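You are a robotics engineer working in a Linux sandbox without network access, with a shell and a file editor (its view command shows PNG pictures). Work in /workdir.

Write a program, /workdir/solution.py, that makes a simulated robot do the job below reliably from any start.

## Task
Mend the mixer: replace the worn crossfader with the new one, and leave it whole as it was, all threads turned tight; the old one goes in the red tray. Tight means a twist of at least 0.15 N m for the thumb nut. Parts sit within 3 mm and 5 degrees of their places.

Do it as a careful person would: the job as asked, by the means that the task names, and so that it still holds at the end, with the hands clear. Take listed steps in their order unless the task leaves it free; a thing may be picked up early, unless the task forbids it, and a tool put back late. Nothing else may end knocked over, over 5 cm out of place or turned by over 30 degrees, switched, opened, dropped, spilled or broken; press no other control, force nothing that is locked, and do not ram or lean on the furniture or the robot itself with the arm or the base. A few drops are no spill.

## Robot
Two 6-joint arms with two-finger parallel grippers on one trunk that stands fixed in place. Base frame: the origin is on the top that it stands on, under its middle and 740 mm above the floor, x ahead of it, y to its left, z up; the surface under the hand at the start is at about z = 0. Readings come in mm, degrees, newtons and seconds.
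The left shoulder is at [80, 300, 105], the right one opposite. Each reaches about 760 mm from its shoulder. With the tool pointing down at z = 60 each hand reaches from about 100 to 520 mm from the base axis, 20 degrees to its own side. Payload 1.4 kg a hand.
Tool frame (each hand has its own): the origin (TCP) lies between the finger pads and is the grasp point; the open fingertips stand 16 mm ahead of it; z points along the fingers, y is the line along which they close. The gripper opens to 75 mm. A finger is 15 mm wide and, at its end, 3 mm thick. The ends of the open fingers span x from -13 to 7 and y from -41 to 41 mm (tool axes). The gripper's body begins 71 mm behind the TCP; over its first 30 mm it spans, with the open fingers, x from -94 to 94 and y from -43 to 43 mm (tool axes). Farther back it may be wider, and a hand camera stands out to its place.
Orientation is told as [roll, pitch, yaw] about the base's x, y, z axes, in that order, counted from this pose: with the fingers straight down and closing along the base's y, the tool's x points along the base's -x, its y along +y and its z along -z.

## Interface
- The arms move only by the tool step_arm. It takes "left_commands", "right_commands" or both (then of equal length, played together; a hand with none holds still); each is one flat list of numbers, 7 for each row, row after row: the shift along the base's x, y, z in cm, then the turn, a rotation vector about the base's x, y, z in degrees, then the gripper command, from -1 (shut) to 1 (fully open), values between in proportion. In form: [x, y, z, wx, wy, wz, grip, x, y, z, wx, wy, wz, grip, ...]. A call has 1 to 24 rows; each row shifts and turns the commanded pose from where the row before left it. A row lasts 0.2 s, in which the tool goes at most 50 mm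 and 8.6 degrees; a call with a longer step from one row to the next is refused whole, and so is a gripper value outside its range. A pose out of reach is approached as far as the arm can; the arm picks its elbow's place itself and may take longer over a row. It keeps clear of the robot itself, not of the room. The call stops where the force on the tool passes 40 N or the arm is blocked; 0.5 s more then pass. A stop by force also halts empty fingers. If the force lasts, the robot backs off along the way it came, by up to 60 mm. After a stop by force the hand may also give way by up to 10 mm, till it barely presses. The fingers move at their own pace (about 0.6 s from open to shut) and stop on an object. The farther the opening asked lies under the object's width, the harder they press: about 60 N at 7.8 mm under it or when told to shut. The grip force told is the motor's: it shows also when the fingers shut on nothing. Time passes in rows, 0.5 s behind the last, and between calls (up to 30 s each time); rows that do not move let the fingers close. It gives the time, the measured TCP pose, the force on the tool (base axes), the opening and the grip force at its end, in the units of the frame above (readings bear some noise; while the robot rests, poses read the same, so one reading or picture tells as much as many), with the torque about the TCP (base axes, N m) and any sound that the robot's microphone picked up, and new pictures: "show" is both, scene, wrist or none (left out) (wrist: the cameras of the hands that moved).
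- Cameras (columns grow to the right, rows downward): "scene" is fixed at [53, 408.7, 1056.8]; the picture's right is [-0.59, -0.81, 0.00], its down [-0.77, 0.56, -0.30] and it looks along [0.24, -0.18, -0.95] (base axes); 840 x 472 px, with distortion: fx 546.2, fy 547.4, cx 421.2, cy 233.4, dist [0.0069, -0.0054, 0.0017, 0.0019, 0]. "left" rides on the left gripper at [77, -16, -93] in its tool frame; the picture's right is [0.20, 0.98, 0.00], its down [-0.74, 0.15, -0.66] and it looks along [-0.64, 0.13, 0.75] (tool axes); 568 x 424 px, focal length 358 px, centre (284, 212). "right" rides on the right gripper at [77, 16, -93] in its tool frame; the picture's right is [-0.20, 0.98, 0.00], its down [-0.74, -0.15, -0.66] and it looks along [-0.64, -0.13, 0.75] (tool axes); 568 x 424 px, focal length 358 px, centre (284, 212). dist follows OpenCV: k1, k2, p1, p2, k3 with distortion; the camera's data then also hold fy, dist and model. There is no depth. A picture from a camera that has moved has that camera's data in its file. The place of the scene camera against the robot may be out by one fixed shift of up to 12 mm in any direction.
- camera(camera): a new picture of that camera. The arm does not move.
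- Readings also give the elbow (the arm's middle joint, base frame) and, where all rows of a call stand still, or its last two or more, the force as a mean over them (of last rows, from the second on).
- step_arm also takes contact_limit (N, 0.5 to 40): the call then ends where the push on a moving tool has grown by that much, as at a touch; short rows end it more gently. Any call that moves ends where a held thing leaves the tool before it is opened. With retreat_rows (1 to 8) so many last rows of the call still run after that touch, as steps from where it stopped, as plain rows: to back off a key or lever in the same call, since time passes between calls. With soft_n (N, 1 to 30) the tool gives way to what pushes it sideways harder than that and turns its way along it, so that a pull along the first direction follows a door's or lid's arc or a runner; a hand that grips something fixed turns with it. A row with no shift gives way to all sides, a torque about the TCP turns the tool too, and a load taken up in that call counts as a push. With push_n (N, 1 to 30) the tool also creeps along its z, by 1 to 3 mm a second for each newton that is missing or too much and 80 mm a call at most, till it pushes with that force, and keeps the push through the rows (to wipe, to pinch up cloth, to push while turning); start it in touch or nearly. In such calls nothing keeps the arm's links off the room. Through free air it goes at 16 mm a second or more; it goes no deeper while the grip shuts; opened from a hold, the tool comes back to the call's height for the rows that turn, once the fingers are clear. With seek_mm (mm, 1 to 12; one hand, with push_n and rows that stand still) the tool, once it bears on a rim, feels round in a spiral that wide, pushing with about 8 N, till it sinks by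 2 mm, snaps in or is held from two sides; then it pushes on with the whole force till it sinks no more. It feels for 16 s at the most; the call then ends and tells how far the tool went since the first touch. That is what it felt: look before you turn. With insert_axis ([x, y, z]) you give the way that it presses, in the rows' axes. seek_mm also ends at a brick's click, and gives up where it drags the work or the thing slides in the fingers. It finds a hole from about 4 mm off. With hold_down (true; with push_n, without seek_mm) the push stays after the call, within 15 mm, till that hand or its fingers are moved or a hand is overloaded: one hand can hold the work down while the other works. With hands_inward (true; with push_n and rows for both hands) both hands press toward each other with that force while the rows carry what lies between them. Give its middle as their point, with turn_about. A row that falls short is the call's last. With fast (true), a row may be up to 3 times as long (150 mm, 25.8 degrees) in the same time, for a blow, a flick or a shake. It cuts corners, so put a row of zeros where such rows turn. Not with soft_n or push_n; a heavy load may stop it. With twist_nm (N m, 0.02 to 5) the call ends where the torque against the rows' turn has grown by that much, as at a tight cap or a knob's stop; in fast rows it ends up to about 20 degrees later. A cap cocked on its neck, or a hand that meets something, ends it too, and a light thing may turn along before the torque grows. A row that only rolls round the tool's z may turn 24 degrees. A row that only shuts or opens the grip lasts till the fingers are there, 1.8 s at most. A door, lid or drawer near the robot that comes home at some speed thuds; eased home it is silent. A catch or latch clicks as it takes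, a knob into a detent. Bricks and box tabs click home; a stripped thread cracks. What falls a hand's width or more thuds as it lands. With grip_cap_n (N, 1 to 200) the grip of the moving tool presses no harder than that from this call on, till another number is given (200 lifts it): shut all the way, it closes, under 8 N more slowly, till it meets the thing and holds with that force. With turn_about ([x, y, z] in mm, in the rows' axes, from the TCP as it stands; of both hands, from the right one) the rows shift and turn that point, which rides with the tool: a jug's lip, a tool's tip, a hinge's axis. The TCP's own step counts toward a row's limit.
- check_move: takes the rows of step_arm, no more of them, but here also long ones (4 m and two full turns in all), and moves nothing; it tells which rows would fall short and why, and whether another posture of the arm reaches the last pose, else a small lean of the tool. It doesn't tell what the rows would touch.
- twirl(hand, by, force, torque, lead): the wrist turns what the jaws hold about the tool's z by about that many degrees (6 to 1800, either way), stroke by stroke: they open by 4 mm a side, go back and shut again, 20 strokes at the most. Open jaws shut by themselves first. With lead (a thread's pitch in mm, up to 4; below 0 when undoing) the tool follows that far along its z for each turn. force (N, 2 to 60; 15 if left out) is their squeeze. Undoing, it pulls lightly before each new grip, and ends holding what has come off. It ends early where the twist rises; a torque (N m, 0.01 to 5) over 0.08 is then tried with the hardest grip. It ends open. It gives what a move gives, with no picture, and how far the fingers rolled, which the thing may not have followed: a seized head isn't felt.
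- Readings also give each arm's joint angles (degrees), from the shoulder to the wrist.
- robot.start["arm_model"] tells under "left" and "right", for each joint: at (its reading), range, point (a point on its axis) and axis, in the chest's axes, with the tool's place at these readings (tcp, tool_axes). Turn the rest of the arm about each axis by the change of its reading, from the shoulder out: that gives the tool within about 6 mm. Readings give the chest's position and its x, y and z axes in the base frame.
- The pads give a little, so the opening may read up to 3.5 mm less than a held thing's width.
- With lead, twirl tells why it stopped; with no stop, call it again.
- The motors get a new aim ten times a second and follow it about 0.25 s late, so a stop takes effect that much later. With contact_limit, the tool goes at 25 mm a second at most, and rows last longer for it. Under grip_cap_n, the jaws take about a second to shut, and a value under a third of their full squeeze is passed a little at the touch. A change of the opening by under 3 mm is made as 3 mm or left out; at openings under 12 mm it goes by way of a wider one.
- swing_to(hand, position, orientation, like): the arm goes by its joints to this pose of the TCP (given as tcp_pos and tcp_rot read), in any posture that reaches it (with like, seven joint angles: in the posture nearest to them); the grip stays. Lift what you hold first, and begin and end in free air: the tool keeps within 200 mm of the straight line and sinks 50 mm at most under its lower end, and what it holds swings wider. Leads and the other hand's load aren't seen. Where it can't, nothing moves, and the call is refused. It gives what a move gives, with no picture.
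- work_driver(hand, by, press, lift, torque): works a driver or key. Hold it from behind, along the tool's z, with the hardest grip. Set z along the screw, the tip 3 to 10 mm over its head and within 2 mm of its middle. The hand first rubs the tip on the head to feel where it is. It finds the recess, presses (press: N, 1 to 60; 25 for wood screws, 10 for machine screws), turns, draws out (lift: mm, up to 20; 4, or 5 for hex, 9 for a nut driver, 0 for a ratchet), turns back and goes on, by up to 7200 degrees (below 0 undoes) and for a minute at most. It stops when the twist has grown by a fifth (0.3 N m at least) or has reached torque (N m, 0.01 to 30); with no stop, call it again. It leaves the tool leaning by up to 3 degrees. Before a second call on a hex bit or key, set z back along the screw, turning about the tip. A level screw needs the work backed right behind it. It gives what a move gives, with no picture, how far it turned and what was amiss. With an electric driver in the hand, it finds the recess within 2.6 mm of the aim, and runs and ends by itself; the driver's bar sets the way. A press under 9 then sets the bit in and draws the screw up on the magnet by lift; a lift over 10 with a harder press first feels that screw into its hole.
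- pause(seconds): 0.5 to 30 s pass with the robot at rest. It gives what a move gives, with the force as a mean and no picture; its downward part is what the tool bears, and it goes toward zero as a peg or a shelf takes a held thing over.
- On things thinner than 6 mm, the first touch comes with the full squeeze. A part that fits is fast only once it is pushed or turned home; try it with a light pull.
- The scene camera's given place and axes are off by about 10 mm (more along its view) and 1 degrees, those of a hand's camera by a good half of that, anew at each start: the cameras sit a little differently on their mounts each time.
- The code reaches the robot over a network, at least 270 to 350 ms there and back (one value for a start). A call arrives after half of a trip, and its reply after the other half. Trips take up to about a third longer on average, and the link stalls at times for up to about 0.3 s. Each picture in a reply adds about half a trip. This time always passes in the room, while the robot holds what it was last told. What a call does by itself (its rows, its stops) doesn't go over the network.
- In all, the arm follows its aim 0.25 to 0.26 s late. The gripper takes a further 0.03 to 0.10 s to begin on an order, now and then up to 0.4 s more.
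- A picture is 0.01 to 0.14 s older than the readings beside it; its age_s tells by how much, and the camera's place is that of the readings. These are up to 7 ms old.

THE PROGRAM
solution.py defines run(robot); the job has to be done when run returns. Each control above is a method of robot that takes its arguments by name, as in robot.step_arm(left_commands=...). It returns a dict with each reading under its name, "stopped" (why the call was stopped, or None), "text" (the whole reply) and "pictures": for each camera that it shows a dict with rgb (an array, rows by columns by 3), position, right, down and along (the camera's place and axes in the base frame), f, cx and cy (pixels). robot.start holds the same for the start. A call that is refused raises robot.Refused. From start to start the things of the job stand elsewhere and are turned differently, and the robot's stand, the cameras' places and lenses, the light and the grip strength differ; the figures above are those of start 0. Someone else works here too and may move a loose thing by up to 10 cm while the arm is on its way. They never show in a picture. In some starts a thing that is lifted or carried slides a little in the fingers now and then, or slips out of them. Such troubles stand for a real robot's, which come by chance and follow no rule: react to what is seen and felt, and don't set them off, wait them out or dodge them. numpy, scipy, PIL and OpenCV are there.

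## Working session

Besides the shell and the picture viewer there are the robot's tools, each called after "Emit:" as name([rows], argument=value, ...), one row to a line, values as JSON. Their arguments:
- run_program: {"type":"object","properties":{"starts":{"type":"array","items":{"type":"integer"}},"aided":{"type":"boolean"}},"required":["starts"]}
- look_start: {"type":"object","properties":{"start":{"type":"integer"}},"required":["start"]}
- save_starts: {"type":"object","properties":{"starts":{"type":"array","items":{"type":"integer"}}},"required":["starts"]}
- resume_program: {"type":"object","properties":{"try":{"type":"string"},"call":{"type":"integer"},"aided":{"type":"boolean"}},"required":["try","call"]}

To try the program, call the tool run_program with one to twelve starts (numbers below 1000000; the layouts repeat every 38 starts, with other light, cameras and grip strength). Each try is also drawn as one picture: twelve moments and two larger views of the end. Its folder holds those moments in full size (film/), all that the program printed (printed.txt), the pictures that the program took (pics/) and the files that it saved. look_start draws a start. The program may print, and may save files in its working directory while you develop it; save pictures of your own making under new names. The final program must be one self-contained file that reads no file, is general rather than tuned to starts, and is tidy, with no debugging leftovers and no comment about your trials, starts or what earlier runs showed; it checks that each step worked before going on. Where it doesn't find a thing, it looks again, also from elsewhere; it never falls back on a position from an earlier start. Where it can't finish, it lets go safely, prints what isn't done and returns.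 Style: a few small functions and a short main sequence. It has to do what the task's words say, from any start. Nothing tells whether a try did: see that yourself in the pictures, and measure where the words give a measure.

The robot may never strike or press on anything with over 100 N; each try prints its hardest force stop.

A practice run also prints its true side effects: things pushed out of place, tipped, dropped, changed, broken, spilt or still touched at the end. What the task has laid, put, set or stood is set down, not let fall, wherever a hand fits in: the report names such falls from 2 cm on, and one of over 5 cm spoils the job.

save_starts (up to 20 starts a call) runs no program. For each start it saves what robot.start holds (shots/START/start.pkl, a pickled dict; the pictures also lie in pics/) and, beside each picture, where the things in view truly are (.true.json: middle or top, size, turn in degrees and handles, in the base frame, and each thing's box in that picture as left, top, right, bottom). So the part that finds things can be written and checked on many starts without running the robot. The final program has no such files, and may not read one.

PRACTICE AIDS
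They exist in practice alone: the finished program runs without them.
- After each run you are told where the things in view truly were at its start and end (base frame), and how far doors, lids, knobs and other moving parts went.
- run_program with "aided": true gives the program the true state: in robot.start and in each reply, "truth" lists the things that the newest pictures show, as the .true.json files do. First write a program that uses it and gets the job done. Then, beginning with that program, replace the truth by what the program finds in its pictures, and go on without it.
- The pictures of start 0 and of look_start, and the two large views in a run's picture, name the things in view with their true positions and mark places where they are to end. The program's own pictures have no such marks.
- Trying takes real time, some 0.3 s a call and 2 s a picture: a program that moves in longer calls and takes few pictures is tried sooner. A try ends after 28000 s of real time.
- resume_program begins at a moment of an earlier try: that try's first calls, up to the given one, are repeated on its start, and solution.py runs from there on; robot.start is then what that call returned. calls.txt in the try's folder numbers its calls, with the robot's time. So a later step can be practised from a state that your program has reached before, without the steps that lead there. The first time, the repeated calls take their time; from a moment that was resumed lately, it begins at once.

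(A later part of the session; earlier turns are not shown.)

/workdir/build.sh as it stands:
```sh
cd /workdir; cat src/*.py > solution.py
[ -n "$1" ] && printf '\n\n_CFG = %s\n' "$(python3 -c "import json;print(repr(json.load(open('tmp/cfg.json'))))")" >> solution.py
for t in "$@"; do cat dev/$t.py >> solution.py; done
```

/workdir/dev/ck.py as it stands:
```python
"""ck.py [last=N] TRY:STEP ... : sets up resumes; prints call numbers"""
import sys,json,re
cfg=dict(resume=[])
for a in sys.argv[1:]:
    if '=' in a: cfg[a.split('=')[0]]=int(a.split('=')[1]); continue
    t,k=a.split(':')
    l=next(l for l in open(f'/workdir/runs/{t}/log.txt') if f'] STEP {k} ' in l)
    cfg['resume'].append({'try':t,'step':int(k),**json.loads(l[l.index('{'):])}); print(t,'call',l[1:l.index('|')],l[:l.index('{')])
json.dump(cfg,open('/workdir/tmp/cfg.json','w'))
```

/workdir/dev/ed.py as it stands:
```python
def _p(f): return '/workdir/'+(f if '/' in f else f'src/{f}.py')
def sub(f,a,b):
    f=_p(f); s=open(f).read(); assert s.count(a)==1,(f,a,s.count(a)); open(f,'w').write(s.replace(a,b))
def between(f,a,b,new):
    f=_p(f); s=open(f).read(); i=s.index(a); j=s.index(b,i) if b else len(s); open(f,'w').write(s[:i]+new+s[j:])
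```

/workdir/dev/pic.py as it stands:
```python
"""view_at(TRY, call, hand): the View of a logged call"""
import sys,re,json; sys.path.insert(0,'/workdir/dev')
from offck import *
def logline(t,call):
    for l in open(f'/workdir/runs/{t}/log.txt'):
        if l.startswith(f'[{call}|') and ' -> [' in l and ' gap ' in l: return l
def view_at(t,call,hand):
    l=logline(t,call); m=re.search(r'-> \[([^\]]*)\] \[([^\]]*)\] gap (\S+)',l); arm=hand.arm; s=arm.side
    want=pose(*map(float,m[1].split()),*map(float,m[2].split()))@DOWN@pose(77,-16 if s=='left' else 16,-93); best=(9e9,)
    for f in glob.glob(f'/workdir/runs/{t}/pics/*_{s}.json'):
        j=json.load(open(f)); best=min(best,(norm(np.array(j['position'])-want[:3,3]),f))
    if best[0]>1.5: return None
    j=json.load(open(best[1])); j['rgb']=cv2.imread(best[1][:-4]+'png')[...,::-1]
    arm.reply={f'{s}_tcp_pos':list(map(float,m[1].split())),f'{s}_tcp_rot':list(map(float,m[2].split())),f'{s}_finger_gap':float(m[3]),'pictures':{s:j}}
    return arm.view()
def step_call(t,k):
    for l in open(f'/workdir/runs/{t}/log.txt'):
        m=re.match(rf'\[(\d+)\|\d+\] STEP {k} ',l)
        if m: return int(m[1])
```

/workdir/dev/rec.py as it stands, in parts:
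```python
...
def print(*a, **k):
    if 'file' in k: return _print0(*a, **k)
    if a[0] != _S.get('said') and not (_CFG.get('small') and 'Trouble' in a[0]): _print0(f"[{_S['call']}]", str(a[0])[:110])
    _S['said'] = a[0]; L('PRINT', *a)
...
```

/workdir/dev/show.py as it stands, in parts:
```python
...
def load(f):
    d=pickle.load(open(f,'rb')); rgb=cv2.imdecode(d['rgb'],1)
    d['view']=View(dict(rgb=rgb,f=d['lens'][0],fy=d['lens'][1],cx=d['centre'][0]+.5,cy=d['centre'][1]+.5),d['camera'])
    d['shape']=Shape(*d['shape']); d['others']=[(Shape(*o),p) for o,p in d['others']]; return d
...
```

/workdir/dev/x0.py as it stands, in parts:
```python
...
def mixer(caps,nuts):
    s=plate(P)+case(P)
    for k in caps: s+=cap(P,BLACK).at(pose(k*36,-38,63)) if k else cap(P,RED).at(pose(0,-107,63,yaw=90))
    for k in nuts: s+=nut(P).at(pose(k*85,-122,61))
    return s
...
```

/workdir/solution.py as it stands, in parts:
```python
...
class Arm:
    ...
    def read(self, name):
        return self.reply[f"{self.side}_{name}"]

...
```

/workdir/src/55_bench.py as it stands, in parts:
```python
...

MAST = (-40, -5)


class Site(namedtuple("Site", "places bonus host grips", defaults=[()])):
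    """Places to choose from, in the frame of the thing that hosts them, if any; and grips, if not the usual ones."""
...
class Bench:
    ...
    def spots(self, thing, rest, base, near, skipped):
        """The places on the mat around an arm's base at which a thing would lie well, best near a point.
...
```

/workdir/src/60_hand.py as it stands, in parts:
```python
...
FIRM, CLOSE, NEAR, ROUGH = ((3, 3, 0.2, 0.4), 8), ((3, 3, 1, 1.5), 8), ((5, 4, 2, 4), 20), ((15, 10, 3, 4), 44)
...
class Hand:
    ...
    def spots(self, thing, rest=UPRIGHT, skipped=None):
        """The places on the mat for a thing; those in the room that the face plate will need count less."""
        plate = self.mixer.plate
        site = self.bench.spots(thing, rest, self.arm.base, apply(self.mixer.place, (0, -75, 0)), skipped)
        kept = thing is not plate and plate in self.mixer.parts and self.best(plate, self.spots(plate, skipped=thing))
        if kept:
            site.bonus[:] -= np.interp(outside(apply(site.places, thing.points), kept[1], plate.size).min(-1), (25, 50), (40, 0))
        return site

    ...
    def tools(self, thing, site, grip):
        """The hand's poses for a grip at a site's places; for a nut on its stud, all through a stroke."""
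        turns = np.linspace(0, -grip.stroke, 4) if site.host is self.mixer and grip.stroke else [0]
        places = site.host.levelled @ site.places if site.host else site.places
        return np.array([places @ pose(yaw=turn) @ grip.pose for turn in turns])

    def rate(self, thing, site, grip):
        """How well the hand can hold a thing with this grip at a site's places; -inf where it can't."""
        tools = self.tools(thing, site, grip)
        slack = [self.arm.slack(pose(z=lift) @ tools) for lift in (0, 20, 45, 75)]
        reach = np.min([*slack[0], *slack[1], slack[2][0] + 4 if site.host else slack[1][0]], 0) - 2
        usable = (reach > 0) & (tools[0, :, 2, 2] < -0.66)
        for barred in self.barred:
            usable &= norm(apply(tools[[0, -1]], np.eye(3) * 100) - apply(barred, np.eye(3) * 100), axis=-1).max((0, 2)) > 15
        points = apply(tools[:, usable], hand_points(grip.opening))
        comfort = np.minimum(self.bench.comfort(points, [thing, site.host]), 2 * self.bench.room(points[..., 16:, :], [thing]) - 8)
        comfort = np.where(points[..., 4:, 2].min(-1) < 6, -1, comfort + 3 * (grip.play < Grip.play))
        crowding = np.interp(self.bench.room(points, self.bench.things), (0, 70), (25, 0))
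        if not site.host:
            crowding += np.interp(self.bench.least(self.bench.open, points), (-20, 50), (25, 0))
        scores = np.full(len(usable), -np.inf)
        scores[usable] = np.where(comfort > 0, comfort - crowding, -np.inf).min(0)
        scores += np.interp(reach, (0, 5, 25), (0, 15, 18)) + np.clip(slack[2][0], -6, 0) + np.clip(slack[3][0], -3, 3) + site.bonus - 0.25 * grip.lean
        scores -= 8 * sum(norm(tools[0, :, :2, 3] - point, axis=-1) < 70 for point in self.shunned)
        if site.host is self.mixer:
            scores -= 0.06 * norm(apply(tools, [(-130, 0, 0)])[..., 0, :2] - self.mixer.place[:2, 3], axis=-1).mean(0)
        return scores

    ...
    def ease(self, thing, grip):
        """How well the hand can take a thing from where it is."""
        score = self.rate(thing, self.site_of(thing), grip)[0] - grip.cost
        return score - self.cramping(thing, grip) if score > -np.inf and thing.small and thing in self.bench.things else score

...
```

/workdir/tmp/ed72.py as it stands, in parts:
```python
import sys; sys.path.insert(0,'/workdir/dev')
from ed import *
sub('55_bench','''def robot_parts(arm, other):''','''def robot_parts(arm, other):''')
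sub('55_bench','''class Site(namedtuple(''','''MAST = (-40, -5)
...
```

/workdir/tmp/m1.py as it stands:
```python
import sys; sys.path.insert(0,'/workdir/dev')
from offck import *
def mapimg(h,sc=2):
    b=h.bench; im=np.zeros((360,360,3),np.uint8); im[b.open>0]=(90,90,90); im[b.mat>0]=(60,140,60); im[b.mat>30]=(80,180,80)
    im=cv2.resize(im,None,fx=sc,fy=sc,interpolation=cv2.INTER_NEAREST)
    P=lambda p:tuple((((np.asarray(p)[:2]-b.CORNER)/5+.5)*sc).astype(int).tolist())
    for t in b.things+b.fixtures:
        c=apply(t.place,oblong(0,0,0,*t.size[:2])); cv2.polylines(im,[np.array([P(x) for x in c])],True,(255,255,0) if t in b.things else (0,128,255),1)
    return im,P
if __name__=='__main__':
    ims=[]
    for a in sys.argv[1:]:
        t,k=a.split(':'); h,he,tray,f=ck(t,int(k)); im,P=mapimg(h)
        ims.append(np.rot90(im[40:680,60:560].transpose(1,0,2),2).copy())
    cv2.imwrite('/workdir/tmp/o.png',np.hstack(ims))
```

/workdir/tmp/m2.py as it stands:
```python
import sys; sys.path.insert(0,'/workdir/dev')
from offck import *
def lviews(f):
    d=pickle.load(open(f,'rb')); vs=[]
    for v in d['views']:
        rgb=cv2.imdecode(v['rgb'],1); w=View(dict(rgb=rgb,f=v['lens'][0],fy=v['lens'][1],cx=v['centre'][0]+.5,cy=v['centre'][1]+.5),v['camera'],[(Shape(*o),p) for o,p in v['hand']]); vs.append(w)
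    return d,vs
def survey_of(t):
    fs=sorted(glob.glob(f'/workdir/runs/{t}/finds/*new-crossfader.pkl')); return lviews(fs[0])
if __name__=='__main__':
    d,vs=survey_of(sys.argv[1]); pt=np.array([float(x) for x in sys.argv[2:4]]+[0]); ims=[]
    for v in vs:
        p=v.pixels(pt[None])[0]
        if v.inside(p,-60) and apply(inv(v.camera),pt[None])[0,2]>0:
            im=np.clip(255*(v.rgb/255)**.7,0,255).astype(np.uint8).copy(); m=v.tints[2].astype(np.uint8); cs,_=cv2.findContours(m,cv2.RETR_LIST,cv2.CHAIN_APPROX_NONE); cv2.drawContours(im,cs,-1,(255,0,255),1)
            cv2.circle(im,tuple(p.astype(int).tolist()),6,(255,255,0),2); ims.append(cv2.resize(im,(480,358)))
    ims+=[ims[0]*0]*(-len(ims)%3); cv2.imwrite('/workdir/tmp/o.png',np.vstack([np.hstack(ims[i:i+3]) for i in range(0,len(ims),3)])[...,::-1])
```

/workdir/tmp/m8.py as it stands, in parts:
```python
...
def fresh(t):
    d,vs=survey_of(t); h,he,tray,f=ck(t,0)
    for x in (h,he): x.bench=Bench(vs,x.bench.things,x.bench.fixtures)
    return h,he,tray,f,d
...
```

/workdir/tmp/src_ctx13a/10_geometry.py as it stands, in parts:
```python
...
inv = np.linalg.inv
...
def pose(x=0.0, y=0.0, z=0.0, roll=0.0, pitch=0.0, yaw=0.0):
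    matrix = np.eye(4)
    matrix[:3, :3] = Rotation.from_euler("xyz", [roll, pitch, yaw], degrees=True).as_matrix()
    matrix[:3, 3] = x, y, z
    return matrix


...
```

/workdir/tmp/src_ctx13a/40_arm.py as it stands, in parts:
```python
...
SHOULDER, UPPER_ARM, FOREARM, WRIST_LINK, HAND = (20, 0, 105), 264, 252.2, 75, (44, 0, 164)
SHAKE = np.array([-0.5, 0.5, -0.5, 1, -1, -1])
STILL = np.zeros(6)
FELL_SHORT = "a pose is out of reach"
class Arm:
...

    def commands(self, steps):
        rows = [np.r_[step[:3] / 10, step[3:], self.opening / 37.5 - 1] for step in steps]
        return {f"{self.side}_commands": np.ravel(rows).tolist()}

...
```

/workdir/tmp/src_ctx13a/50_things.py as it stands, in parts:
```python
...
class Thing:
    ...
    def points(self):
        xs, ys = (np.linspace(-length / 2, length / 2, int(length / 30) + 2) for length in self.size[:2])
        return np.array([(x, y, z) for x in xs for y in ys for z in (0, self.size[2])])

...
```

View /workdir/tmp/o.png

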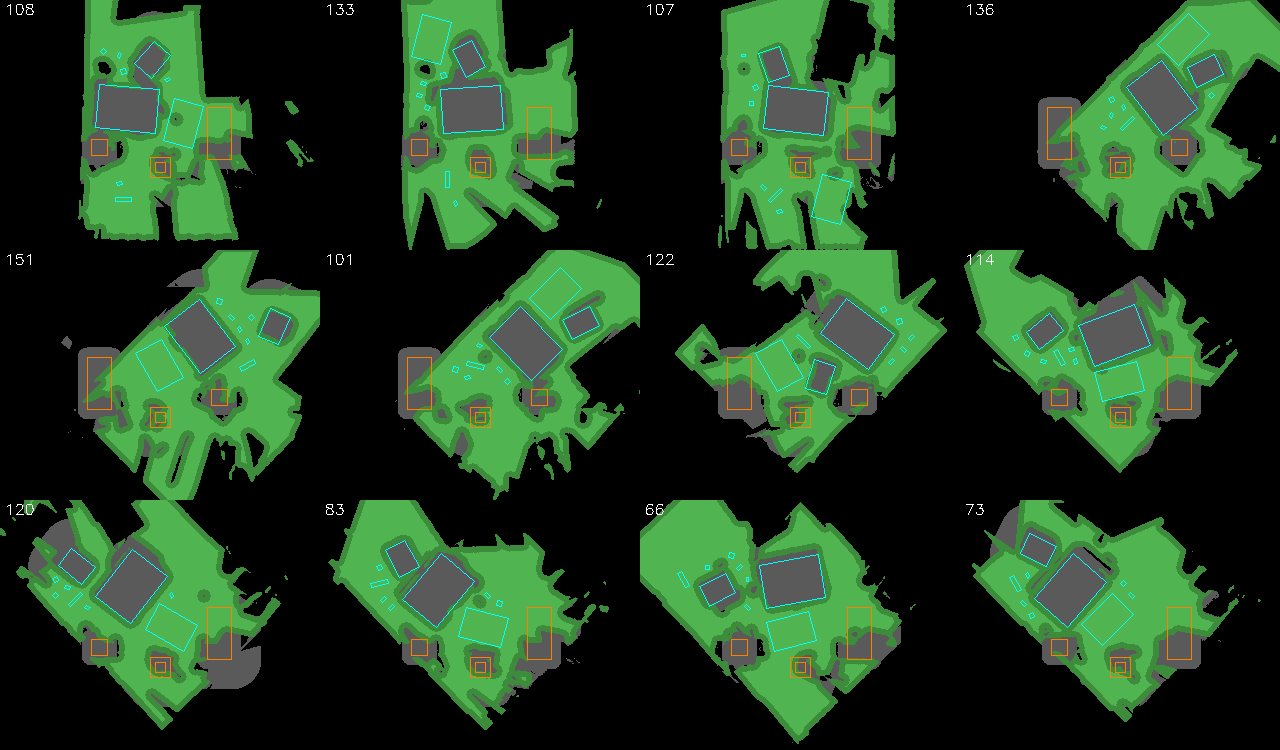

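```bash
cd /workdir && python3 - <<'E'
import json,glob
for s in (32,31,19):
    th={}
    for f in glob.glob(f'shots/{s}/pics/*.true.json'):
        d=json.load(open(f)); 
        for t in (d if isinstance(d,list) else d.get('things',[])): th[t['name']]=t
    print(s,[(n,[round(x) for x in (t.get('centre') or t.get('middle') or t.get('top'))],[round(x) for x in t.get('size',[])]) for n,t in th.items() if not any(k in n for k in('cap','nut','plate','worn'))])
E
cat > tmp/ed73.py <<'E'
import sys; sys.path.insert(0,'/workdir/dev')
from ed import *
sub('60_hand','''        usable = (reach > 0) & (tools[0, :, 2, 2] < -0.66)
''','''        usable = (reach > 0) & (tools[0, :, 2, 2] < -0.66) & self.arm.passes_mast(tools[0])
''')
sub('40_arm','''    def commands(self, steps):''','''    def passes_mast(self, tools):
        """Whether the forearm stays off the camera's mast at these poses."""
        wrists, mast = ((points[..., :2] - self.base[:2, 3]) @ (1, 1j) for points in ((tools @ inv(pose(*HAND)))[..., :3, 3], MAST))
        return np.abs(mast - wrists * np.clip((mast / wrists).real, 0, 1)) > 60

    def commands(self, steps):''')
sub('40_arm','''STILL = np.zeros(6)''','''MAST, STILL = np.array([-40, -5]), np.zeros(6)''')
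sub('55_bench','''MAST = (-40, -5)


''','')
E
python3 tmp/ed73.py; time python3 tmp/m8.py 043_start107 030_start31 2>&1 | sed 's/left c/lc/; s/right  /r /g' | cut -c1-220
```

```text
32 [('scratch mixer', [253, 168, 38], [220, 300, 76]), ('new crossfader', [122, -106, 10], [84, 20, 38]), ('scrap tray', [506, 53, 4], [144, 104]), ('leaflet', [523, -323, 133], [420, 193, 265]), ('red tray', [506, 53, 13], [150, 110, 25])]
31 [('scratch mixer', [240, 23, 38], [220, 300, 76]), ('new crossfader', [25, -137, 10], [84, 20, 38]), ('scrap tray', [482, 111, 4], [144, 104]), ('red tray', [482, 111, 13], [150, 110, 25]), ('leaflet', [611, -208, 133], [420, 193, 265])]
19 [('scratch mixer', [249, 42, 38], [220, 300, 76]), ('new crossfader', [74, -107, 10], [84, 20, 38]), ('scrap tray', [504, 48, 4], [144, 104]), ('red tray', [504, 48, 13], [150, 110, 25]), ('leaflet', [662, -233, 133], [420, 193, 265]), ('cable tie tub', [-70, -420, 56], [64, 64, 112])]
030_start31 94 r0>[-197 -171] l58>[280 331] l30>[-178  122] lc 0 r 0 red ca 0 left n 0/135 r 10/135 face p 0 margin 28/11
043_start107 73 l42>[-150  206] l30>[-178  122] lc 10 r 0 red ca 0 left n 0/135 r 10/135 face p 30 margin 43/10
real	1m36.422s
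user	2m44.342s
sys	0m8.261s
```

View /workdir/tmp/o.png

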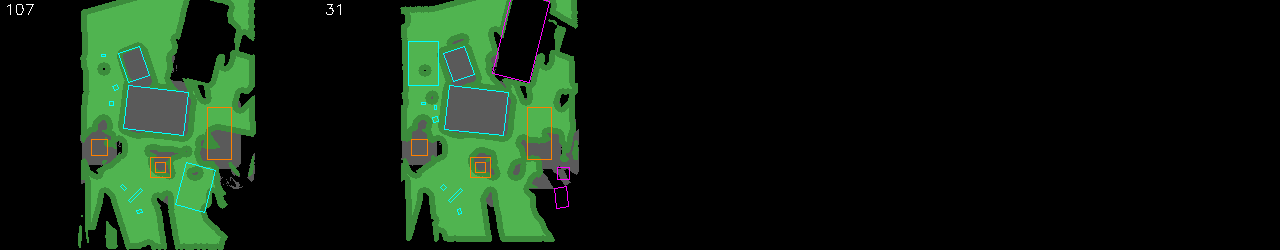

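```bash
cd /workdir && cat > tmp/t7.py <<'E'
import sys; sys.path.insert(0,'/workdir/tmp')
from m8 import *
h,he,tray,f,d=fresh('043_start107'); p=h.mixer.plate
f.place=pose(-178,122,yaw=45)
site=h.spots(p)
for name,k in (('front',site.places[:,0,3]>100),('behind',site.places[:,0,3]<=100)):
    s=Site(site.places[k],site.bonus[k],None); r=[]
    for g in p.grips:
        sc=h.rate(p,s,g); r.append((round(sc.max()+h.ease(p,g)),round(h.ease(p,g)),g.lean,s.places[sc.argmax()][:2,3].round().tolist(),round(s.bonus[sc.argmax()]),h.tools(p,Site(s.places[sc.argmax()][None],0,None),g)[0,0,:2,3].round().tolist()) if sc.max()+h.ease(p,g)>-np.inf else (-999,))
    print(name,k.sum(),sorted(r,reverse=True)[:3])
E
python3 tmp/t7.py
```

```text
front 66 [(85, 38, 0, [320.0, 280.0], 22, [226.0, 271.0]), (79, 35, 10, [320.0, 280.0], 22, [226.0, 286.0]), (77, 32, 0, [320.0, 280.0], 22, [226.0, 289.0])]
behind 50 [(-53, 22, 30, [-140.0, -180.0], -79, [-231.0, -157.0]), (-54, 34, 20, [-260.0, -140.0], -84, [-168.0, -119.0]), (-55, 32, 30, [-260.0, -140.0], -84, [-169.0, -117.0])]
```

```bash
cd /workdir && sed -i 's/(25, 50), (40, 0))/(15, 25, 50), (120, 40, 0))/' src/60_hand.py && grep -n "(120, 40, 0)" src/60_hand.py | cut -c1-160 && time python3 tmp/m8.py 043_start107 043_start108 043_start133 030_start32 030_start19 030_start22 033_start25 043_start105 2>&1 | sed 's/left c/lc/; s/right  /r /g' | cut -c1-220
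```

```text
40:            site.bonus[:] -= np.interp(outside(apply(site.places, thing.points), kept[1], plate.size).min(-1), (15, 25, 50), (120, 40, 0))
multiprocessing.pool.RemoteTraceback: 
"""
Traceback (most recent call last):
  File "/workdir/tmp/m8.py", line 10, in dry
    h,he,tray,f,d=fresh(t); m=h.mixer; out=[]; t0=time.time()
                  ~~~~~^^^
  File "/workdir/tmp/m8.py", line 5, in fresh
    d,vs=survey_of(t); h,he,tray,f=ck(t,0)
                                   ~~^^^^^
  File "/workdir/dev/offck.py", line 5, in ck
    d=pickle.load(open(f'/workdir/runs/{t}/ck{k:02d}.pkl','rb')); robot=Fake(pickle.load(open('/workdir/shots/0/start.pkl','rb')))
                  ~~~~^^^^^^^^^^^^^^^^^^^^^^^^^^^^^^^^^^^^^^^^^
FileNotFoundError: [Errno 2] No such file or directory: '/workdir/runs/033_start25/ck00.pkl'
"""

The above exception was the direct cause of the following exception:

Traceback (most recent call last):
  File "/workdir/tmp/m8.py", line 31, in <module>
    ims=Pool(2).map(dry,sys.argv[1:]); ims+=[ims[0]*0]*(-len(ims)%4); cv2.imwrite('/workdir/tmp/o.png',np.vstack([np.hstack(ims[i:i+4]) for i in range(0,len(ims),4)]))
FileNotFoundError: [Errno 2] No such file or directory: '/workdir/runs/033_start25/ck00.pkl'
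043_start107 105 l42>[-150  206] l30>[-178  122] lc 10 r 0 red ca 0 left n 10/135 r 10/135 face p 0 margin 34/18
043_start133 94 l0>[-72 228] l30>[-100  163] lc 0 r 0 red ca 0 left n 0/135 r 10/135 face p 0 margin 40/21
030_start19 97 l0>[-49 203] l30>[-178  122] lc 0 r 0 red ca 0 left n 0/135 r 10/135 face p 30 margin 58/10
043_start108 106 l0>[-109  223] l30>[-197  180] lc 0 r 0 red ca 0 left n 0/135 r 10/135 face p 0 margin 22/11
030_start32 98 l20>[563 311] l30>[-197  122] lc 0 r 10 red ca 10 left n 0/135 r 0/135 face p 0 margin 31/20
030_start22 79 r30>[  97 -121] lc 0 r 10 red ca 20 left n 10/135 r 20/135 face p 10 margin 49/43
043_start105 56 l10>[243 351] l30>[338 343] lc 0 r 0 red ca 0 left n 0/135 r 0/135 face p 0 margin 24/15
real	5m46.550s
user	10m31.096s
sys	0m17.005s
```

View /workdir/tmp/o.png

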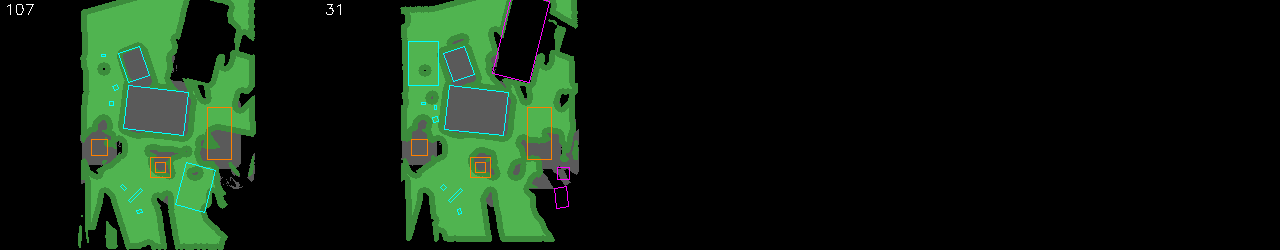

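```bash
cd /workdir && sed -i "s/fresh('043_start107')/fresh(sys.argv[1])/" tmp/t7.py && cat >> tmp/t7.py <<'E'
im,P=mapimg(h,2); cv2.imwrite('/workdir/tmp/o.png',np.rot90(im[40:680,60:560].transpose(1,0,2),2).copy())
E
python3 tmp/t7.py 030_start19
```

```text
front 40 [(73, 32, 30, [520.0, 280.0], 4, [426.0, 281.0]), (71, 35, 20, [520.0, 280.0], 4, [426.0, 284.0]), (68, 29, 10, [520.0, 280.0], 4, [426.0, 268.0])]
behind 48 [(-23, 38, 0, [-180.0, -180.0], -76, [-141.0, -94.0]), (-44, 31, 10, [-160.0, -180.0], -75, [-142.0, -87.0]), (-49, 29, 10, [-180.0, -180.0], -76, [-143.0, -92.0])]
```

View /workdir/tmp/o.png

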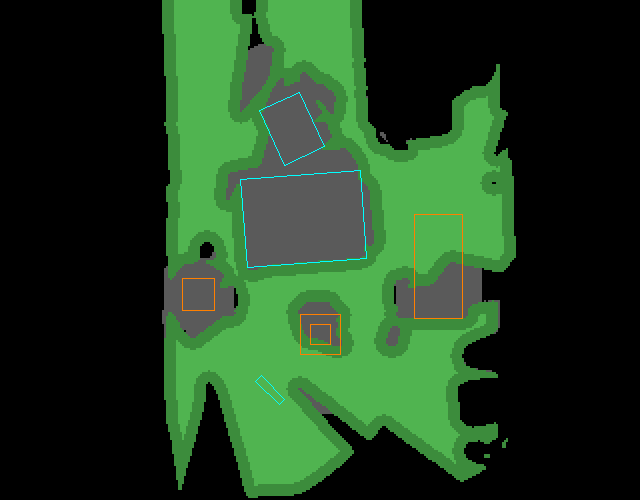

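```bash
cd /workdir
python3 dev/ck.py cap=5200 && sh build.sh rec && python3 -c "import ast;ast.parse(open('solution.py').read())"
```

```text
(no output)
```

Emit:
run_program(starts=[189,171,184,183,176,155,156,157,161,163,164,165])

```text
start 189: the program ran to its end; ended at 2078 s after 763 calls; force stops 0; side effects: none; picture: runs/044_start189/film.png
truly, at the start (base frame, mm): scratch mixer middle [368.0, -209.0, 38.0], turned 128.0 degrees; face plate middle [427.0, -163.0, 69.0], turned 128.0 degrees; new crossfader middle [-9.0, -195.0, 10.0], turned -117.0 degrees; thumb nut middle [516.0, -202.0, 69.0], turned 128.0 degrees; black fader cap middle [420.0, -214.0, 72.0], turned 128.0 degrees; thumb nut middle [412.0, -67.0, 69.0], turned 128.0 degrees; black fader cap middle [376.0, -157.0, 72.0], turned 128.0 degrees; red fader cap middle [452.0, -144.0, 72.0], turned 128.0 degrees; worn crossfader middle [452.0, -144.0, 54.0], turned 128.0 degrees; scrap tray top [417.0, -571.0, 4.0], turned 157.0 degrees; red tray middle [417.0, -571.0, 13.0], turned 157.0 degrees
truly, at the end (base frame, mm): scratch mixer middle [367.0, -208.0, 38.0], turned 128.0 degrees; face plate middle [426.0, -163.0, 69.0], turned 128.0 degrees; new crossfader middle [452.0, -142.0, 54.0], turned -52.0 degrees; thumb nut middle [516.0, -200.0, 69.0], turned -134.0 degrees; black fader cap middle [419.0, -213.0, 72.0], turned 128.0 degrees; thumb nut middle [411.0, -66.0, 69.0], turned -130.0 degrees; black fader cap middle [375.0, -156.0, 72.0], turned 128.0 degrees; red fader cap middle [452.0, -142.0, 72.0], turned 128.0 degrees; worn crossfader middle [420.0, -575.0, 23.0], turned 157.0 degrees; scrap tray top [417.0, -571.0, 4.0], turned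 157.0 degrees; red tray middle [417.0, -571.0, 13.0], turned 157.0 degrees
[763] The mixer is mended.

start 171: the program ran to its end; ended at 1367 s after 636 calls; force stops 0; side effects: scratch plate is still touched; picture: runs/044_start171/film.png
truly, at the start (base frame, mm): scratch mixer middle [249.0, 42.0, 38.0], turned -178.0 degrees; face plate middle [246.0, 117.0, 69.0], turned -178.0 degrees; new crossfader middle [74.0, -107.0, 10.0], turned -54.0 degrees; thumb nut middle [329.0, 167.0, 69.0], turned -178.0 degrees; black fader cap middle [283.0, 82.0, 72.0], turned -178.0 degrees; thumb nut middle [159.0, 161.0, 69.0], turned -178.0 degrees; black fader cap middle [211.0, 79.0, 72.0], turned -178.0 degrees; red fader cap middle [245.0, 149.0, 72.0], turned -178.0 degrees; worn crossfader middle [245.0, 149.0, 54.0], turned -178.0 degrees; scrap tray top [504.0, 48.0, 4.0], turned -155.0 degrees; red tray middle [504.0, 48.0, 13.0], turned -155.0 degrees; leaflet middle [662.0, -233.0, 133.0], turned -177.0 degrees; cable tie tub middle [-70.0, -420.0, 56.0], turned 180.0 degrees
truly, at the end (base frame, mm): scratch mixer middle [248.0, 42.0, 38.0], turned -178.0 degrees; face plate middle [50.0, 9.0, 53.0], turned 100.0 degrees; new crossfader middle [369.0, 301.0, 19.0], turned 95.0 degrees; thumb nut middle [242.0, 321.0, 8.0], turned -64.0 degrees; black fader cap middle [300.0, 320.0, 9.0], turned -92.0 degrees; thumb nut middle [88.0, 141.0, 8.0], turned 109.0 degrees; black fader cap middle [240.0, 262.0, 9.0], turned 178.0 degrees; worn crossfader middle [244.0, 149.0, 54.0], turned -178.0 degrees; cable tie tub middle [-70.0, -420.0, 56.0], turned 180.0 degrees; jack packet middle [-190.0, -410.0, 20.0], turned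 -173.0 degrees; red tray middle [504.0, 48.0, 13.0], turned -155.0 degrees
[100] Trouble: stopped in row 5 (left hand): the held thing left the tool; the commanded pose is now the measured on
[353] Trouble: stopped in row 15 (left hand): the held thing left the tool; the commanded pose is now the measured o
[508] Trouble: stopped in row 21 (left hand): the held thing left the tool; the commanded pose is now the measured o
[555] Trouble: the face plate is not to be seen.
[584] Trouble: a pose is out of reach.
[632] Trouble: the face plate is not to be seen.
[636] Not done: lift off the face plate, scrap the worn crossfader, press on the new crossfader, lay on the face pla

start 184: the program ran to its end; ended at 2160 s after 782 calls; force stops 0; side effects: none; picture: runs/044_start184/film.png
truly, at the start (base frame, mm): scratch mixer middle [253.0, 168.0, 38.0], turned 177.0 degrees; face plate middle [257.0, 242.0, 69.0], turned 177.0 degrees; new crossfader middle [122.0, -106.0, 10.0], turned -63.0 degrees; thumb nut middle [345.0, 285.0, 69.0], turned 177.0 degrees; black fader cap middle [291.0, 204.0, 72.0], turned 177.0 degrees; black fader cap middle [219.0, 208.0, 72.0], turned 177.0 degrees; red fader cap middle [259.0, 274.0, 72.0], turned 177.0 degrees; worn crossfader middle [259.0, 274.0, 54.0], turned 177.0 degrees; scrap tray top [506.0, 53.0, 4.0], turned 141.0 degrees; leaflet middle [523.0, -324.0, 133.0], turned -177.0 degrees; red tray middle [506.0, 53.0, 13.0], turned 141.0 degrees
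truly, at the end (base frame, mm): scratch mixer middle [254.0, 168.0, 38.0], turned 177.0 degrees; face plate middle [257.0, 242.0, 69.0], turned 177.0 degrees; new crossfader middle [260.0, 275.0, 54.0], turned -3.0 degrees; thumb nut middle [345.0, 285.0, 69.0], turned 172.0 degrees; black fader cap middle [292.0, 204.0, 72.0], turned 178.0 degrees; thumb nut middle [176.0, 294.0, 69.0], turned -119.0 degrees; black fader cap middle [220.0, 208.0, 72.0], turned -3.0 degrees; red fader cap middle [260.0, 275.0, 72.0], turned 177.0 degrees; worn crossfader middle [495.0, 62.0, 23.0], turned 36.0 degrees; scrap tray top [506.0, 53.0, 4.0], turned 141.0 degrees; leaflet middle [523.0, -324.0, 133.0], turned -177.0 degrees; red tray middle [506.0, 53.0, 13.0], turned 141.0 degrees
[782] The mixer is mended.

start 183: the program ran to its end; ended at 2492 s after 1207 calls; force stops 1, the hardest at 40 N; side effects: none; picture: runs/044_start183/film.png
truly, at the start (base frame, mm): scratch mixer middle [240.0, 23.0, 38.0], turned 172.0 degrees; face plate middle [249.0, 97.0, 69.0], turned 172.0 degrees; new crossfader middle [25.0, -137.0, 10.0], turned 107.0 degrees; thumb nut middle [340.0, 133.0, 69.0], turned 172.0 degrees; black fader cap middle [280.0, 56.0, 72.0], turned 172.0 degrees; thumb nut middle [171.0, 155.0, 69.0], turned 172.0 degrees; black fader cap middle [209.0, 65.0, 72.0], turned 172.0 degrees; red fader cap middle [254.0, 129.0, 72.0], turned 172.0 degrees; worn crossfader middle [254.0, 129.0, 54.0], turned 172.0 degrees; scrap tray top [482.0, 111.0, 4.0], turned -162.0 degrees; red tray middle [482.0, 111.0, 13.0], turned -162.0 degrees; leaflet middle [611.0, -208.0, 133.0], turned 166.0 degrees
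truly, at the end (base frame, mm): scratch mixer middle [240.0, 23.0, 38.0], turned 173.0 degrees; face plate middle [249.0, 99.0, 69.0], turned 173.0 degrees; new crossfader middle [254.0, 130.0, 54.0], turned 173.0 degrees; thumb nut middle [340.0, 133.0, 69.0], turned -102.0 degrees; black fader cap middle [280.0, 56.0, 72.0], turned 173.0 degrees; thumb nut middle [171.0, 155.0, 69.0], turned -82.0 degrees; black fader cap middle [209.0, 66.0, 72.0], turned 173.0 degrees; red fader cap middle [254.0, 130.0, 72.0], turned 174.0 degrees; worn crossfader middle [485.0, 110.0, 23.0], turned 48.0 degrees; scrap tray top [482.0, 111.0, 4.0], turned -162.0 degrees; cable tie tub middle [-70.0, -420.0, 56.0], turned 180.0 degrees; red tray middle [482.0, 111.0, 13.0], turned -162.0 degrees; jack packet middle [-190.0, -410.0, 20.0], turned -173.0 degrees; leaflet middle [611.0, -208.0, 133.0], turned 166.0 degrees
[512] Trouble: stopped in row 24 (right hand): the arm was blocked (forearm on the robot's body); the commanded pose
[1207] The mixer is mended.

start 176: the program ran to its end; ended at 2003 s after 745 calls; force stops 0; side effects: none; picture: runs/044_start176/film.png
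truly, at the start (base frame, mm): scratch mixer middle [408.0, -188.0, 38.0], turned -38.0 degrees; face plate middle [363.0, -247.0, 69.0], turned -38.0 degrees; new crossfader middle [483.0, -421.0, 10.0], turned -36.0 degrees; thumb nut middle [267.0, -233.0, 69.0], turned -38.0 degrees; black fader cap middle [357.0, -196.0, 72.0], turned -38.0 degrees; thumb nut middle [401.0, -336.0, 69.0], turned -38.0 degrees; black fader cap middle [414.0, -240.0, 72.0], turned -38.0 degrees; red fader cap middle [343.0, -273.0, 72.0], turned -38.0 degrees; worn crossfader middle [343.0, -273.0, 54.0], turned -38.0 degrees; scrap tray top [243.0, 17.0, 4.0], turned -68.0 degrees; leaflet middle [466.0, 242.0, 133.0], turned -47.0 degrees; red tray middle [243.0, 17.0, 13.0], turned -68.0 degrees
truly, at the end (base frame, mm): scratch mixer middle [408.0, -190.0, 38.0], turned -37.0 degrees; face plate middle [363.0, -249.0, 69.0], turned -38.0 degrees; new crossfader middle [343.0, -275.0, 54.0], turned -37.0 degrees; thumb nut middle [266.0, -235.0, 69.0], turned 100.0 degrees; black fader cap middle [356.0, -198.0, 72.0], turned -38.0 degrees; thumb nut middle [401.0, -338.0, 69.0], turned 75.0 degrees; black fader cap middle [413.0, -242.0, 72.0], turned -37.0 degrees; red fader cap middle [343.0, -275.0, 72.0], turned -37.0 degrees; worn crossfader middle [242.0, 17.0, 23.0], turned 112.0 degrees; scrap tray top [243.0, 17.0, 4.0], turned -68.0 degrees; leaflet middle [466.0, 242.0, 133.0], turned -47.0 degrees; red tray middle [243.0, 17.0, 13.0], turned -68.0 degrees
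[745] The mixer is mended.

start 155: the program ran to its end; ended at 2140 s after 754 calls; force stops 0; side effects: none; picture: runs/044_start155/film.png
truly, at the start (base frame, mm): scratch mixer middle [348.0, 110.0, 38.0], turned -123.0 degrees; face plate middle [285.0, 151.0, 69.0], turned -123.0 degrees; new crossfader middle [262.0, 354.0, 10.0], turned 100.0 degrees; thumb nut middle [293.0, 248.0, 69.0], turned -123.0 degrees; black fader cap middle [336.0, 161.0, 72.0], turned -123.0 degrees; thumb nut middle [199.0, 106.0, 69.0], turned -123.0 degrees; black fader cap middle [296.0, 101.0, 72.0], turned -123.0 degrees; red fader cap middle [258.0, 169.0, 72.0], turned -123.0 degrees; scrap tray top [374.0, 460.0, 4.0], turned -173.0 degrees; cable tie tub middle [389.0, -276.0, 56.0], turned -135.0 degrees; red tray middle [374.0, 460.0, 13.0], turned -173.0 degrees; jack packet middle [297.0, -354.0, 20.0], turned -128.0 degrees; contact cleaner tin middle [212.0, -438.0, 70.0], turned -135.0 degrees; leaflet middle [800.0, 279.0, 133.0], turned -149.0 degrees
truly, at the end (base frame, mm): scratch mixer middle [348.0, 110.0, 38.0], turned -124.0 degrees; face plate middle [285.0, 152.0, 69.0], turned -124.0 degrees; new crossfader middle [259.0, 169.0, 54.0], turned -124.0 degrees; thumb nut middle [293.0, 248.0, 69.0], turned -32.0 degrees; black fader cap middle [336.0, 161.0, 72.0], turned 56.0 degrees; thumb nut middle [199.0, 107.0, 69.0], turned -4.0 degrees; black fader cap middle [296.0, 101.0, 72.0], turned -124.0 degrees; red fader cap middle [259.0, 169.0, 72.0], turned -124.0 degrees; worn crossfader middle [379.0, 464.0, 23.0], turned -173.0 degrees; scrap tray top [374.0, 460.0, 4.0], turned -173.0 degrees; contact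 cleaner tin middle [212.0, -438.0, 70.0], turned -135.0 degrees; jack packet middle [297.0, -354.0, 20.0], turned -128.0 degrees; cable tie tub middle [389.0, -276.0, 56.0], turned -135.0 degrees; red tray middle [374.0, 460.0, 13.0], turned -173.0 degrees
[292] Trouble: there is no way to move the new crossfader.
[754] The mixer is mended.

start 156: the program ran to its end; ended at 1974 s after 726 calls; force stops 0; side effects: none; picture: runs/044_start156/film.png
truly, at the start (base frame, mm): scratch mixer middle [287.0, 165.0, 38.0], turned -146.0 degrees; face plate middle [245.0, 227.0, 69.0], turned -146.0 degrees; new crossfader middle [143.0, -74.0, 10.0], turned 29.0 degrees; thumb nut middle [289.0, 314.0, 69.0], turned -146.0 degrees; black fader cap middle [296.0, 217.0, 72.0], turned -146.0 degrees; thumb nut middle [148.0, 219.0, 69.0], turned -146.0 degrees; black fader cap middle [236.0, 176.0, 72.0], turned -146.0 degrees; red fader cap middle [227.0, 254.0, 72.0], turned -146.0 degrees; worn crossfader middle [227.0, 254.0, 54.0], turned -146.0 degrees; scrap tray top [415.0, 384.0, 4.0], turned -115.0 degrees; cable tie tub middle [389.0, -346.0, 56.0], turned -135.0 degrees; red tray middle [415.0, 384.0, 13.0], turned -115.0 degrees; leaflet middle [712.0, 278.0, 133.0], turned -125.0 degrees; contact cleaner tin middle [212.0, -509.0, 70.0], turned -135.0 degrees
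truly, at the end (base frame, mm): scratch mixer middle [287.0, 166.0, 38.0], turned -146.0 degrees; face plate middle [245.0, 228.0, 69.0], turned -146.0 degrees; new crossfader middle [228.0, 255.0, 54.0], turned 34.0 degrees; thumb nut middle [290.0, 314.0, 69.0], turned 117.0 degrees; black fader cap middle [296.0, 217.0, 72.0], turned -146.0 degrees; thumb nut middle [149.0, 220.0, 69.0], turned -64.0 degrees; black fader cap middle [236.0, 177.0, 72.0], turned -146.0 degrees; red fader cap middle [228.0, 255.0, 72.0], turned -147.0 degrees; worn crossfader middle [416.0, 385.0, 23.0], turned -115.0 degrees; scrap tray top [415.0, 384.0, 4.0], turned -115.0 degrees; jack packet middle [297.0, -424.0, 20.0], turned -128.0 degrees; contact cleaner tin middle [212.0, -509.0, 70.0], turned -135.0 degrees; cable tie tub middle [389.0, -346.0, 56.0], turned -135.0 degrees; red tray middle [415.0, 384.0, 13.0], turned -115.0 degrees
[726] The mixer is mended.

start 157: the program ran to its end; ended at 2024 s after 722 calls; force stops 0; side effects: none; picture: runs/044_start157/film.png
truly, at the start (base frame, mm): scratch mixer middle [310.0, 202.0, 38.0], turned -144.0 degrees; face plate middle [265.0, 263.0, 69.0], turned -144.0 degrees; new crossfader middle [150.0, 78.0, 10.0], turned -45.0 degrees; thumb nut middle [306.0, 351.0, 69.0], turned -144.0 degrees; black fader cap middle [316.0, 254.0, 72.0], turned -144.0 degrees; thumb nut middle [169.0, 251.0, 69.0], turned -144.0 degrees; black fader cap middle [258.0, 212.0, 72.0], turned -144.0 degrees; red fader cap middle [246.0, 289.0, 72.0], turned -144.0 degrees; worn crossfader middle [246.0, 289.0, 54.0], turned -144.0 degrees; scrap tray top [549.0, 308.0, 4.0], turned -140.0 degrees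; cable tie tub middle [460.0, -346.0, 56.0], turned -135.0 degrees; jack packet middle [368.0, -424.0, 20.0], turned -128.0 degrees; red tray middle [549.0, 308.0, 13.0], turned -140.0 degrees; contact cleaner tin middle [283.0, -509.0, 70.0], turned -135.0 degrees; leaflet middle [835.0, 298.0, 133.0], turned -125.0 degrees
truly, at the end (base frame, mm): scratch mixer middle [310.0, 202.0, 38.0], turned -144.0 degrees; face plate middle [265.0, 262.0, 69.0], turned -144.0 degrees; new crossfader middle [247.0, 289.0, 54.0], turned -144.0 degrees; thumb nut middle [307.0, 351.0, 69.0], turned -59.0 degrees; black fader cap middle [317.0, 254.0, 72.0], turned -144.0 degrees; thumb nut middle [170.0, 251.0, 69.0], turned -66.0 degrees; black fader cap middle [259.0, 212.0, 72.0], turned -144.0 degrees; red fader cap middle [247.0, 289.0, 72.0], turned -144.0 degrees; worn crossfader middle [552.0, 310.0, 23.0], turned 70.0 degrees; scrap tray top [549.0, 308.0, 4.0], turned -140.0 degrees; contact cleaner tin middle [283.0, -509.0, 70.0], turned -135.0 degrees; jack packet middle [368.0, -424.0, 20.0], turned -128.0 degrees; cable tie tub middle [460.0, -346.0, 56.0], turned -135.0 degrees; red tray middle [549.0, 308.0, 13.0], turned -140.0 degrees
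[722] The mixer is mended.

start 161: the program ran to its end; ended at 1960 s after 696 calls; force stops 0; side effects: none; picture: runs/044_start161/film.png
truly, at the start (base frame, mm): scratch mixer middle [291.0, 126.0, 38.0], turned -138.0 degrees; face plate middle [241.0, 182.0, 69.0], turned -138.0 degrees; new crossfader middle [149.0, -31.0, 10.0], turned 84.0 degrees; thumb nut middle [274.0, 274.0, 69.0], turned -138.0 degrees; black fader cap middle [293.0, 178.0, 72.0], turned -138.0 degrees; thumb nut middle [147.0, 161.0, 69.0], turned -138.0 degrees; black fader cap middle [239.0, 130.0, 72.0], turned -138.0 degrees; red fader cap middle [220.0, 206.0, 72.0], turned -138.0 degrees; worn crossfader middle [220.0, 206.0, 54.0], turned -138.0 degrees; scrap tray top [470.0, 304.0, 4.0], turned -150.0 degrees; red tray middle [470.0, 304.0, 13.0], turned -150.0 degrees; cable tie tub middle [389.0, -417.0, 56.0], turned -135.0 degrees; jack packet middle [297.0, -495.0, 20.0], turned -128.0 degrees; contact cleaner tin middle [212.0, -580.0, 70.0], turned -135.0 degrees; leaflet middle [737.0, 242.0, 133.0], turned -144.0 degrees
truly, at the end (base frame, mm): scratch mixer middle [291.0, 126.0, 38.0], turned -138.0 degrees; face plate middle [241.0, 183.0, 69.0], turned -138.0 degrees; new crossfader middle [220.0, 206.0, 54.0], turned -138.0 degrees; thumb nut middle [273.0, 274.0, 69.0], turned -35.0 degrees; black fader cap middle [292.0, 178.0, 72.0], turned 42.0 degrees; thumb nut middle [146.0, 161.0, 69.0], turned -58.0 degrees; black fader cap middle [239.0, 131.0, 72.0], turned -139.0 degrees; red fader cap middle [220.0, 206.0, 72.0], turned 42.0 degrees; worn crossfader middle [472.0, 304.0, 23.0], turned -134.0 degrees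; scrap tray top [470.0, 304.0, 4.0], turned -150.0 degrees; cable tie tub middle [389.0, -417.0, 56.0], turned -135.0 degrees; jack packet middle [297.0, -495.0, 20.0], turned -128.0 degrees; contact cleaner tin middle [212.0, -580.0, 70.0], turned -135.0 degrees; red tray middle [470.0, 304.0, 13.0], turned -150.0 degrees
[696] The mixer is mended.

start 163: the program ran to its end; ended at 2013 s after 731 calls; force stops 0; side effects: none; picture: runs/044_start163/film.png
truly, at the start (base frame, mm): scratch mixer middle [322.0, 144.0, 38.0], turned -132.0 degrees; face plate middle [267.0, 194.0, 69.0], turned -132.0 degrees; new crossfader middle [186.0, -1.0, 10.0], turned 95.0 degrees; thumb nut middle [289.0, 289.0, 69.0], turned -132.0 degrees; black fader cap middle [318.0, 196.0, 72.0], turned -132.0 degrees; thumb nut middle [175.0, 163.0, 69.0], turned -132.0 degrees; black fader cap middle [270.0, 143.0, 72.0], turned -132.0 degrees; red fader cap middle [243.0, 216.0, 72.0], turned -132.0 degrees; scrap tray top [526.0, 382.0, 4.0], turned -151.0 degrees; cable tie tub middle [389.0, -346.0, 56.0], turned -135.0 degrees; red tray middle [526.0, 382.0, 13.0], turned -151.0 degrees; jack packet middle [297.0, -424.0, 20.0], turned -128.0 degrees; contact cleaner tin middle [212.0, -509.0, 70.0], turned -135.0 degrees; leaflet middle [832.0, 210.0, 133.0], turned -138.0 degrees
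truly, at the end (base frame, mm): scratch mixer middle [321.0, 143.0, 38.0], turned -132.0 degrees; face plate middle [266.0, 194.0, 69.0], turned -132.0 degrees; new crossfader middle [241.0, 215.0, 54.0], turned -132.0 degrees; thumb nut middle [287.0, 288.0, 69.0], turned -41.0 degrees; black fader cap middle [317.0, 196.0, 72.0], turned -132.0 degrees; thumb nut middle [173.0, 162.0, 69.0], turned -55.0 degrees; black fader cap middle [269.0, 142.0, 72.0], turned -132.0 degrees; red fader cap middle [241.0, 215.0, 72.0], turned -132.0 degrees; worn crossfader middle [513.0, 376.0, 23.0], turned -151.0 degrees; scrap tray top [526.0, 382.0, 4.0], turned -151.0 degrees; jack packet middle [297.0, -424.0, 20.0], turned -128.0 degrees; contact cleaner tin middle [212.0, -509.0, 70.0], turned -135.0 degrees; cable tie tub middle [389.0, -346.0, 56.0], turned -135.0 degrees; red tray middle [526.0, 382.0, 13.0], turned -151.0 degrees
[731] The mixer is mended.

start 164: the program ran to its end; ended at 2082 s after 725 calls; force stops 0; side effects: none; picture: runs/044_start164/film.png
truly, at the start (base frame, mm): scratch mixer middle [341.0, 231.0, 38.0], turned -129.0 degrees; face plate middle [283.0, 278.0, 69.0], turned -129.0 degrees; thumb nut middle [300.0, 374.0, 69.0], turned -129.0 degrees; black fader cap middle [334.0, 283.0, 72.0], turned -129.0 degrees; thumb nut middle [193.0, 241.0, 69.0], turned -129.0 degrees; black fader cap middle [289.0, 227.0, 72.0], turned -129.0 degrees; red fader cap middle [258.0, 298.0, 72.0], turned -129.0 degrees; scrap tray top [518.0, 388.0, 4.0], turned -143.0 degrees; cable tie tub middle [460.0, -346.0, 56.0], turned -135.0 degrees; jack packet middle [368.0, -424.0, 20.0], turned -128.0 degrees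; red tray middle [518.0, 388.0, 13.0], turned -143.0 degrees; contact cleaner tin middle [283.0, -509.0, 70.0], turned -135.0 degrees; leaflet middle [796.0, 317.0, 133.0], turned -153.0 degrees
truly, at the end (base frame, mm): scratch mixer middle [342.0, 231.0, 38.0], turned -129.0 degrees; face plate middle [283.0, 278.0, 69.0], turned -129.0 degrees; new crossfader middle [259.0, 299.0, 54.0], turned -129.0 degrees; thumb nut middle [301.0, 374.0, 69.0], turned 1.0 degrees; black fader cap middle [335.0, 283.0, 72.0], turned -130.0 degrees; thumb nut middle [193.0, 242.0, 69.0], turned -46.0 degrees; black fader cap middle [290.0, 227.0, 72.0], turned -130.0 degrees; red fader cap middle [259.0, 299.0, 72.0], turned -129.0 degrees; worn crossfader middle [516.0, 392.0, 23.0], turned 82.0 degrees; scrap tray top [518.0, 388.0, 4.0], turned -143.0 degrees; contact cleaner tin middle [283.0, -509.0, 70.0], turned -135.0 degrees; jack packet middle [368.0, -424.0, 20.0], turned -128.0 degrees; cable tie tub middle [460.0, -346.0, 56.0], turned -135.0 degrees; red tray middle [518.0, 388.0, 13.0], turned -143.0 degrees
[725] The mixer is mended.

start 165: the program ran to its end; ended at 2017 s after 750 calls; force stops 0; side effects: none; picture: runs/044_start165/film.png
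truly, at the start (base frame, mm): scratch mixer middle [399.0, 97.0, 38.0], turned -156.0 degrees; face plate middle [368.0, 165.0, 69.0], turned -156.0 degrees; new crossfader middle [172.0, -50.0, 10.0], turned 177.0 degrees; thumb nut middle [427.0, 243.0, 69.0], turned -156.0 degrees; black fader cap middle [416.0, 146.0, 72.0], turned -156.0 degrees; thumb nut middle [272.0, 174.0, 69.0], turned -156.0 degrees; black fader cap middle [350.0, 117.0, 72.0], turned -156.0 degrees; red fader cap middle [355.0, 195.0, 72.0], turned -156.0 degrees; worn crossfader middle [355.0, 195.0, 54.0], turned -156.0 degrees; cable tie tub middle [389.0, -276.0, 56.0], turned -135.0 degrees; jack packet middle [297.0, -354.0, 20.0], turned -128.0 degrees; red tray middle [204.0, 406.0, 13.0], turned 78.0 degrees; contact cleaner tin middle [212.0, -438.0, 70.0], turned -135.0 degrees; leaflet middle [815.0, 283.0, 133.0], turned -124.0 degrees
truly, at the end (base frame, mm): scratch mixer middle [398.0, 97.0, 38.0], turned -156.0 degrees; face plate middle [367.0, 166.0, 69.0], turned -156.0 degrees; new crossfader middle [355.0, 195.0, 54.0], turned 24.0 degrees; thumb nut middle [426.0, 243.0, 69.0], turned -63.0 degrees; black fader cap middle [416.0, 146.0, 72.0], turned -156.0 degrees; thumb nut middle [271.0, 174.0, 69.0], turned -68.0 degrees; black fader cap middle [350.0, 117.0, 72.0], turned 25.0 degrees; red fader cap middle [355.0, 195.0, 72.0], turned -156.0 degrees; worn crossfader middle [201.0, 405.0, 23.0], turned -72.0 degrees; scrap tray top [204.0, 406.0, 4.0], turned 78.0 degrees; contact cleaner tin middle [212.0, -438.0, 70.0], turned -135.0 degrees; jack packet middle [297.0, -354.0, 20.0], turned -128.0 degrees; red tray middle [204.0, 406.0, 13.0],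 turned 78.0 degrees; cable tie tub middle [389.0, -276.0, 56.0], turned -135.0 degrees
[750] The mixer is mended.
```

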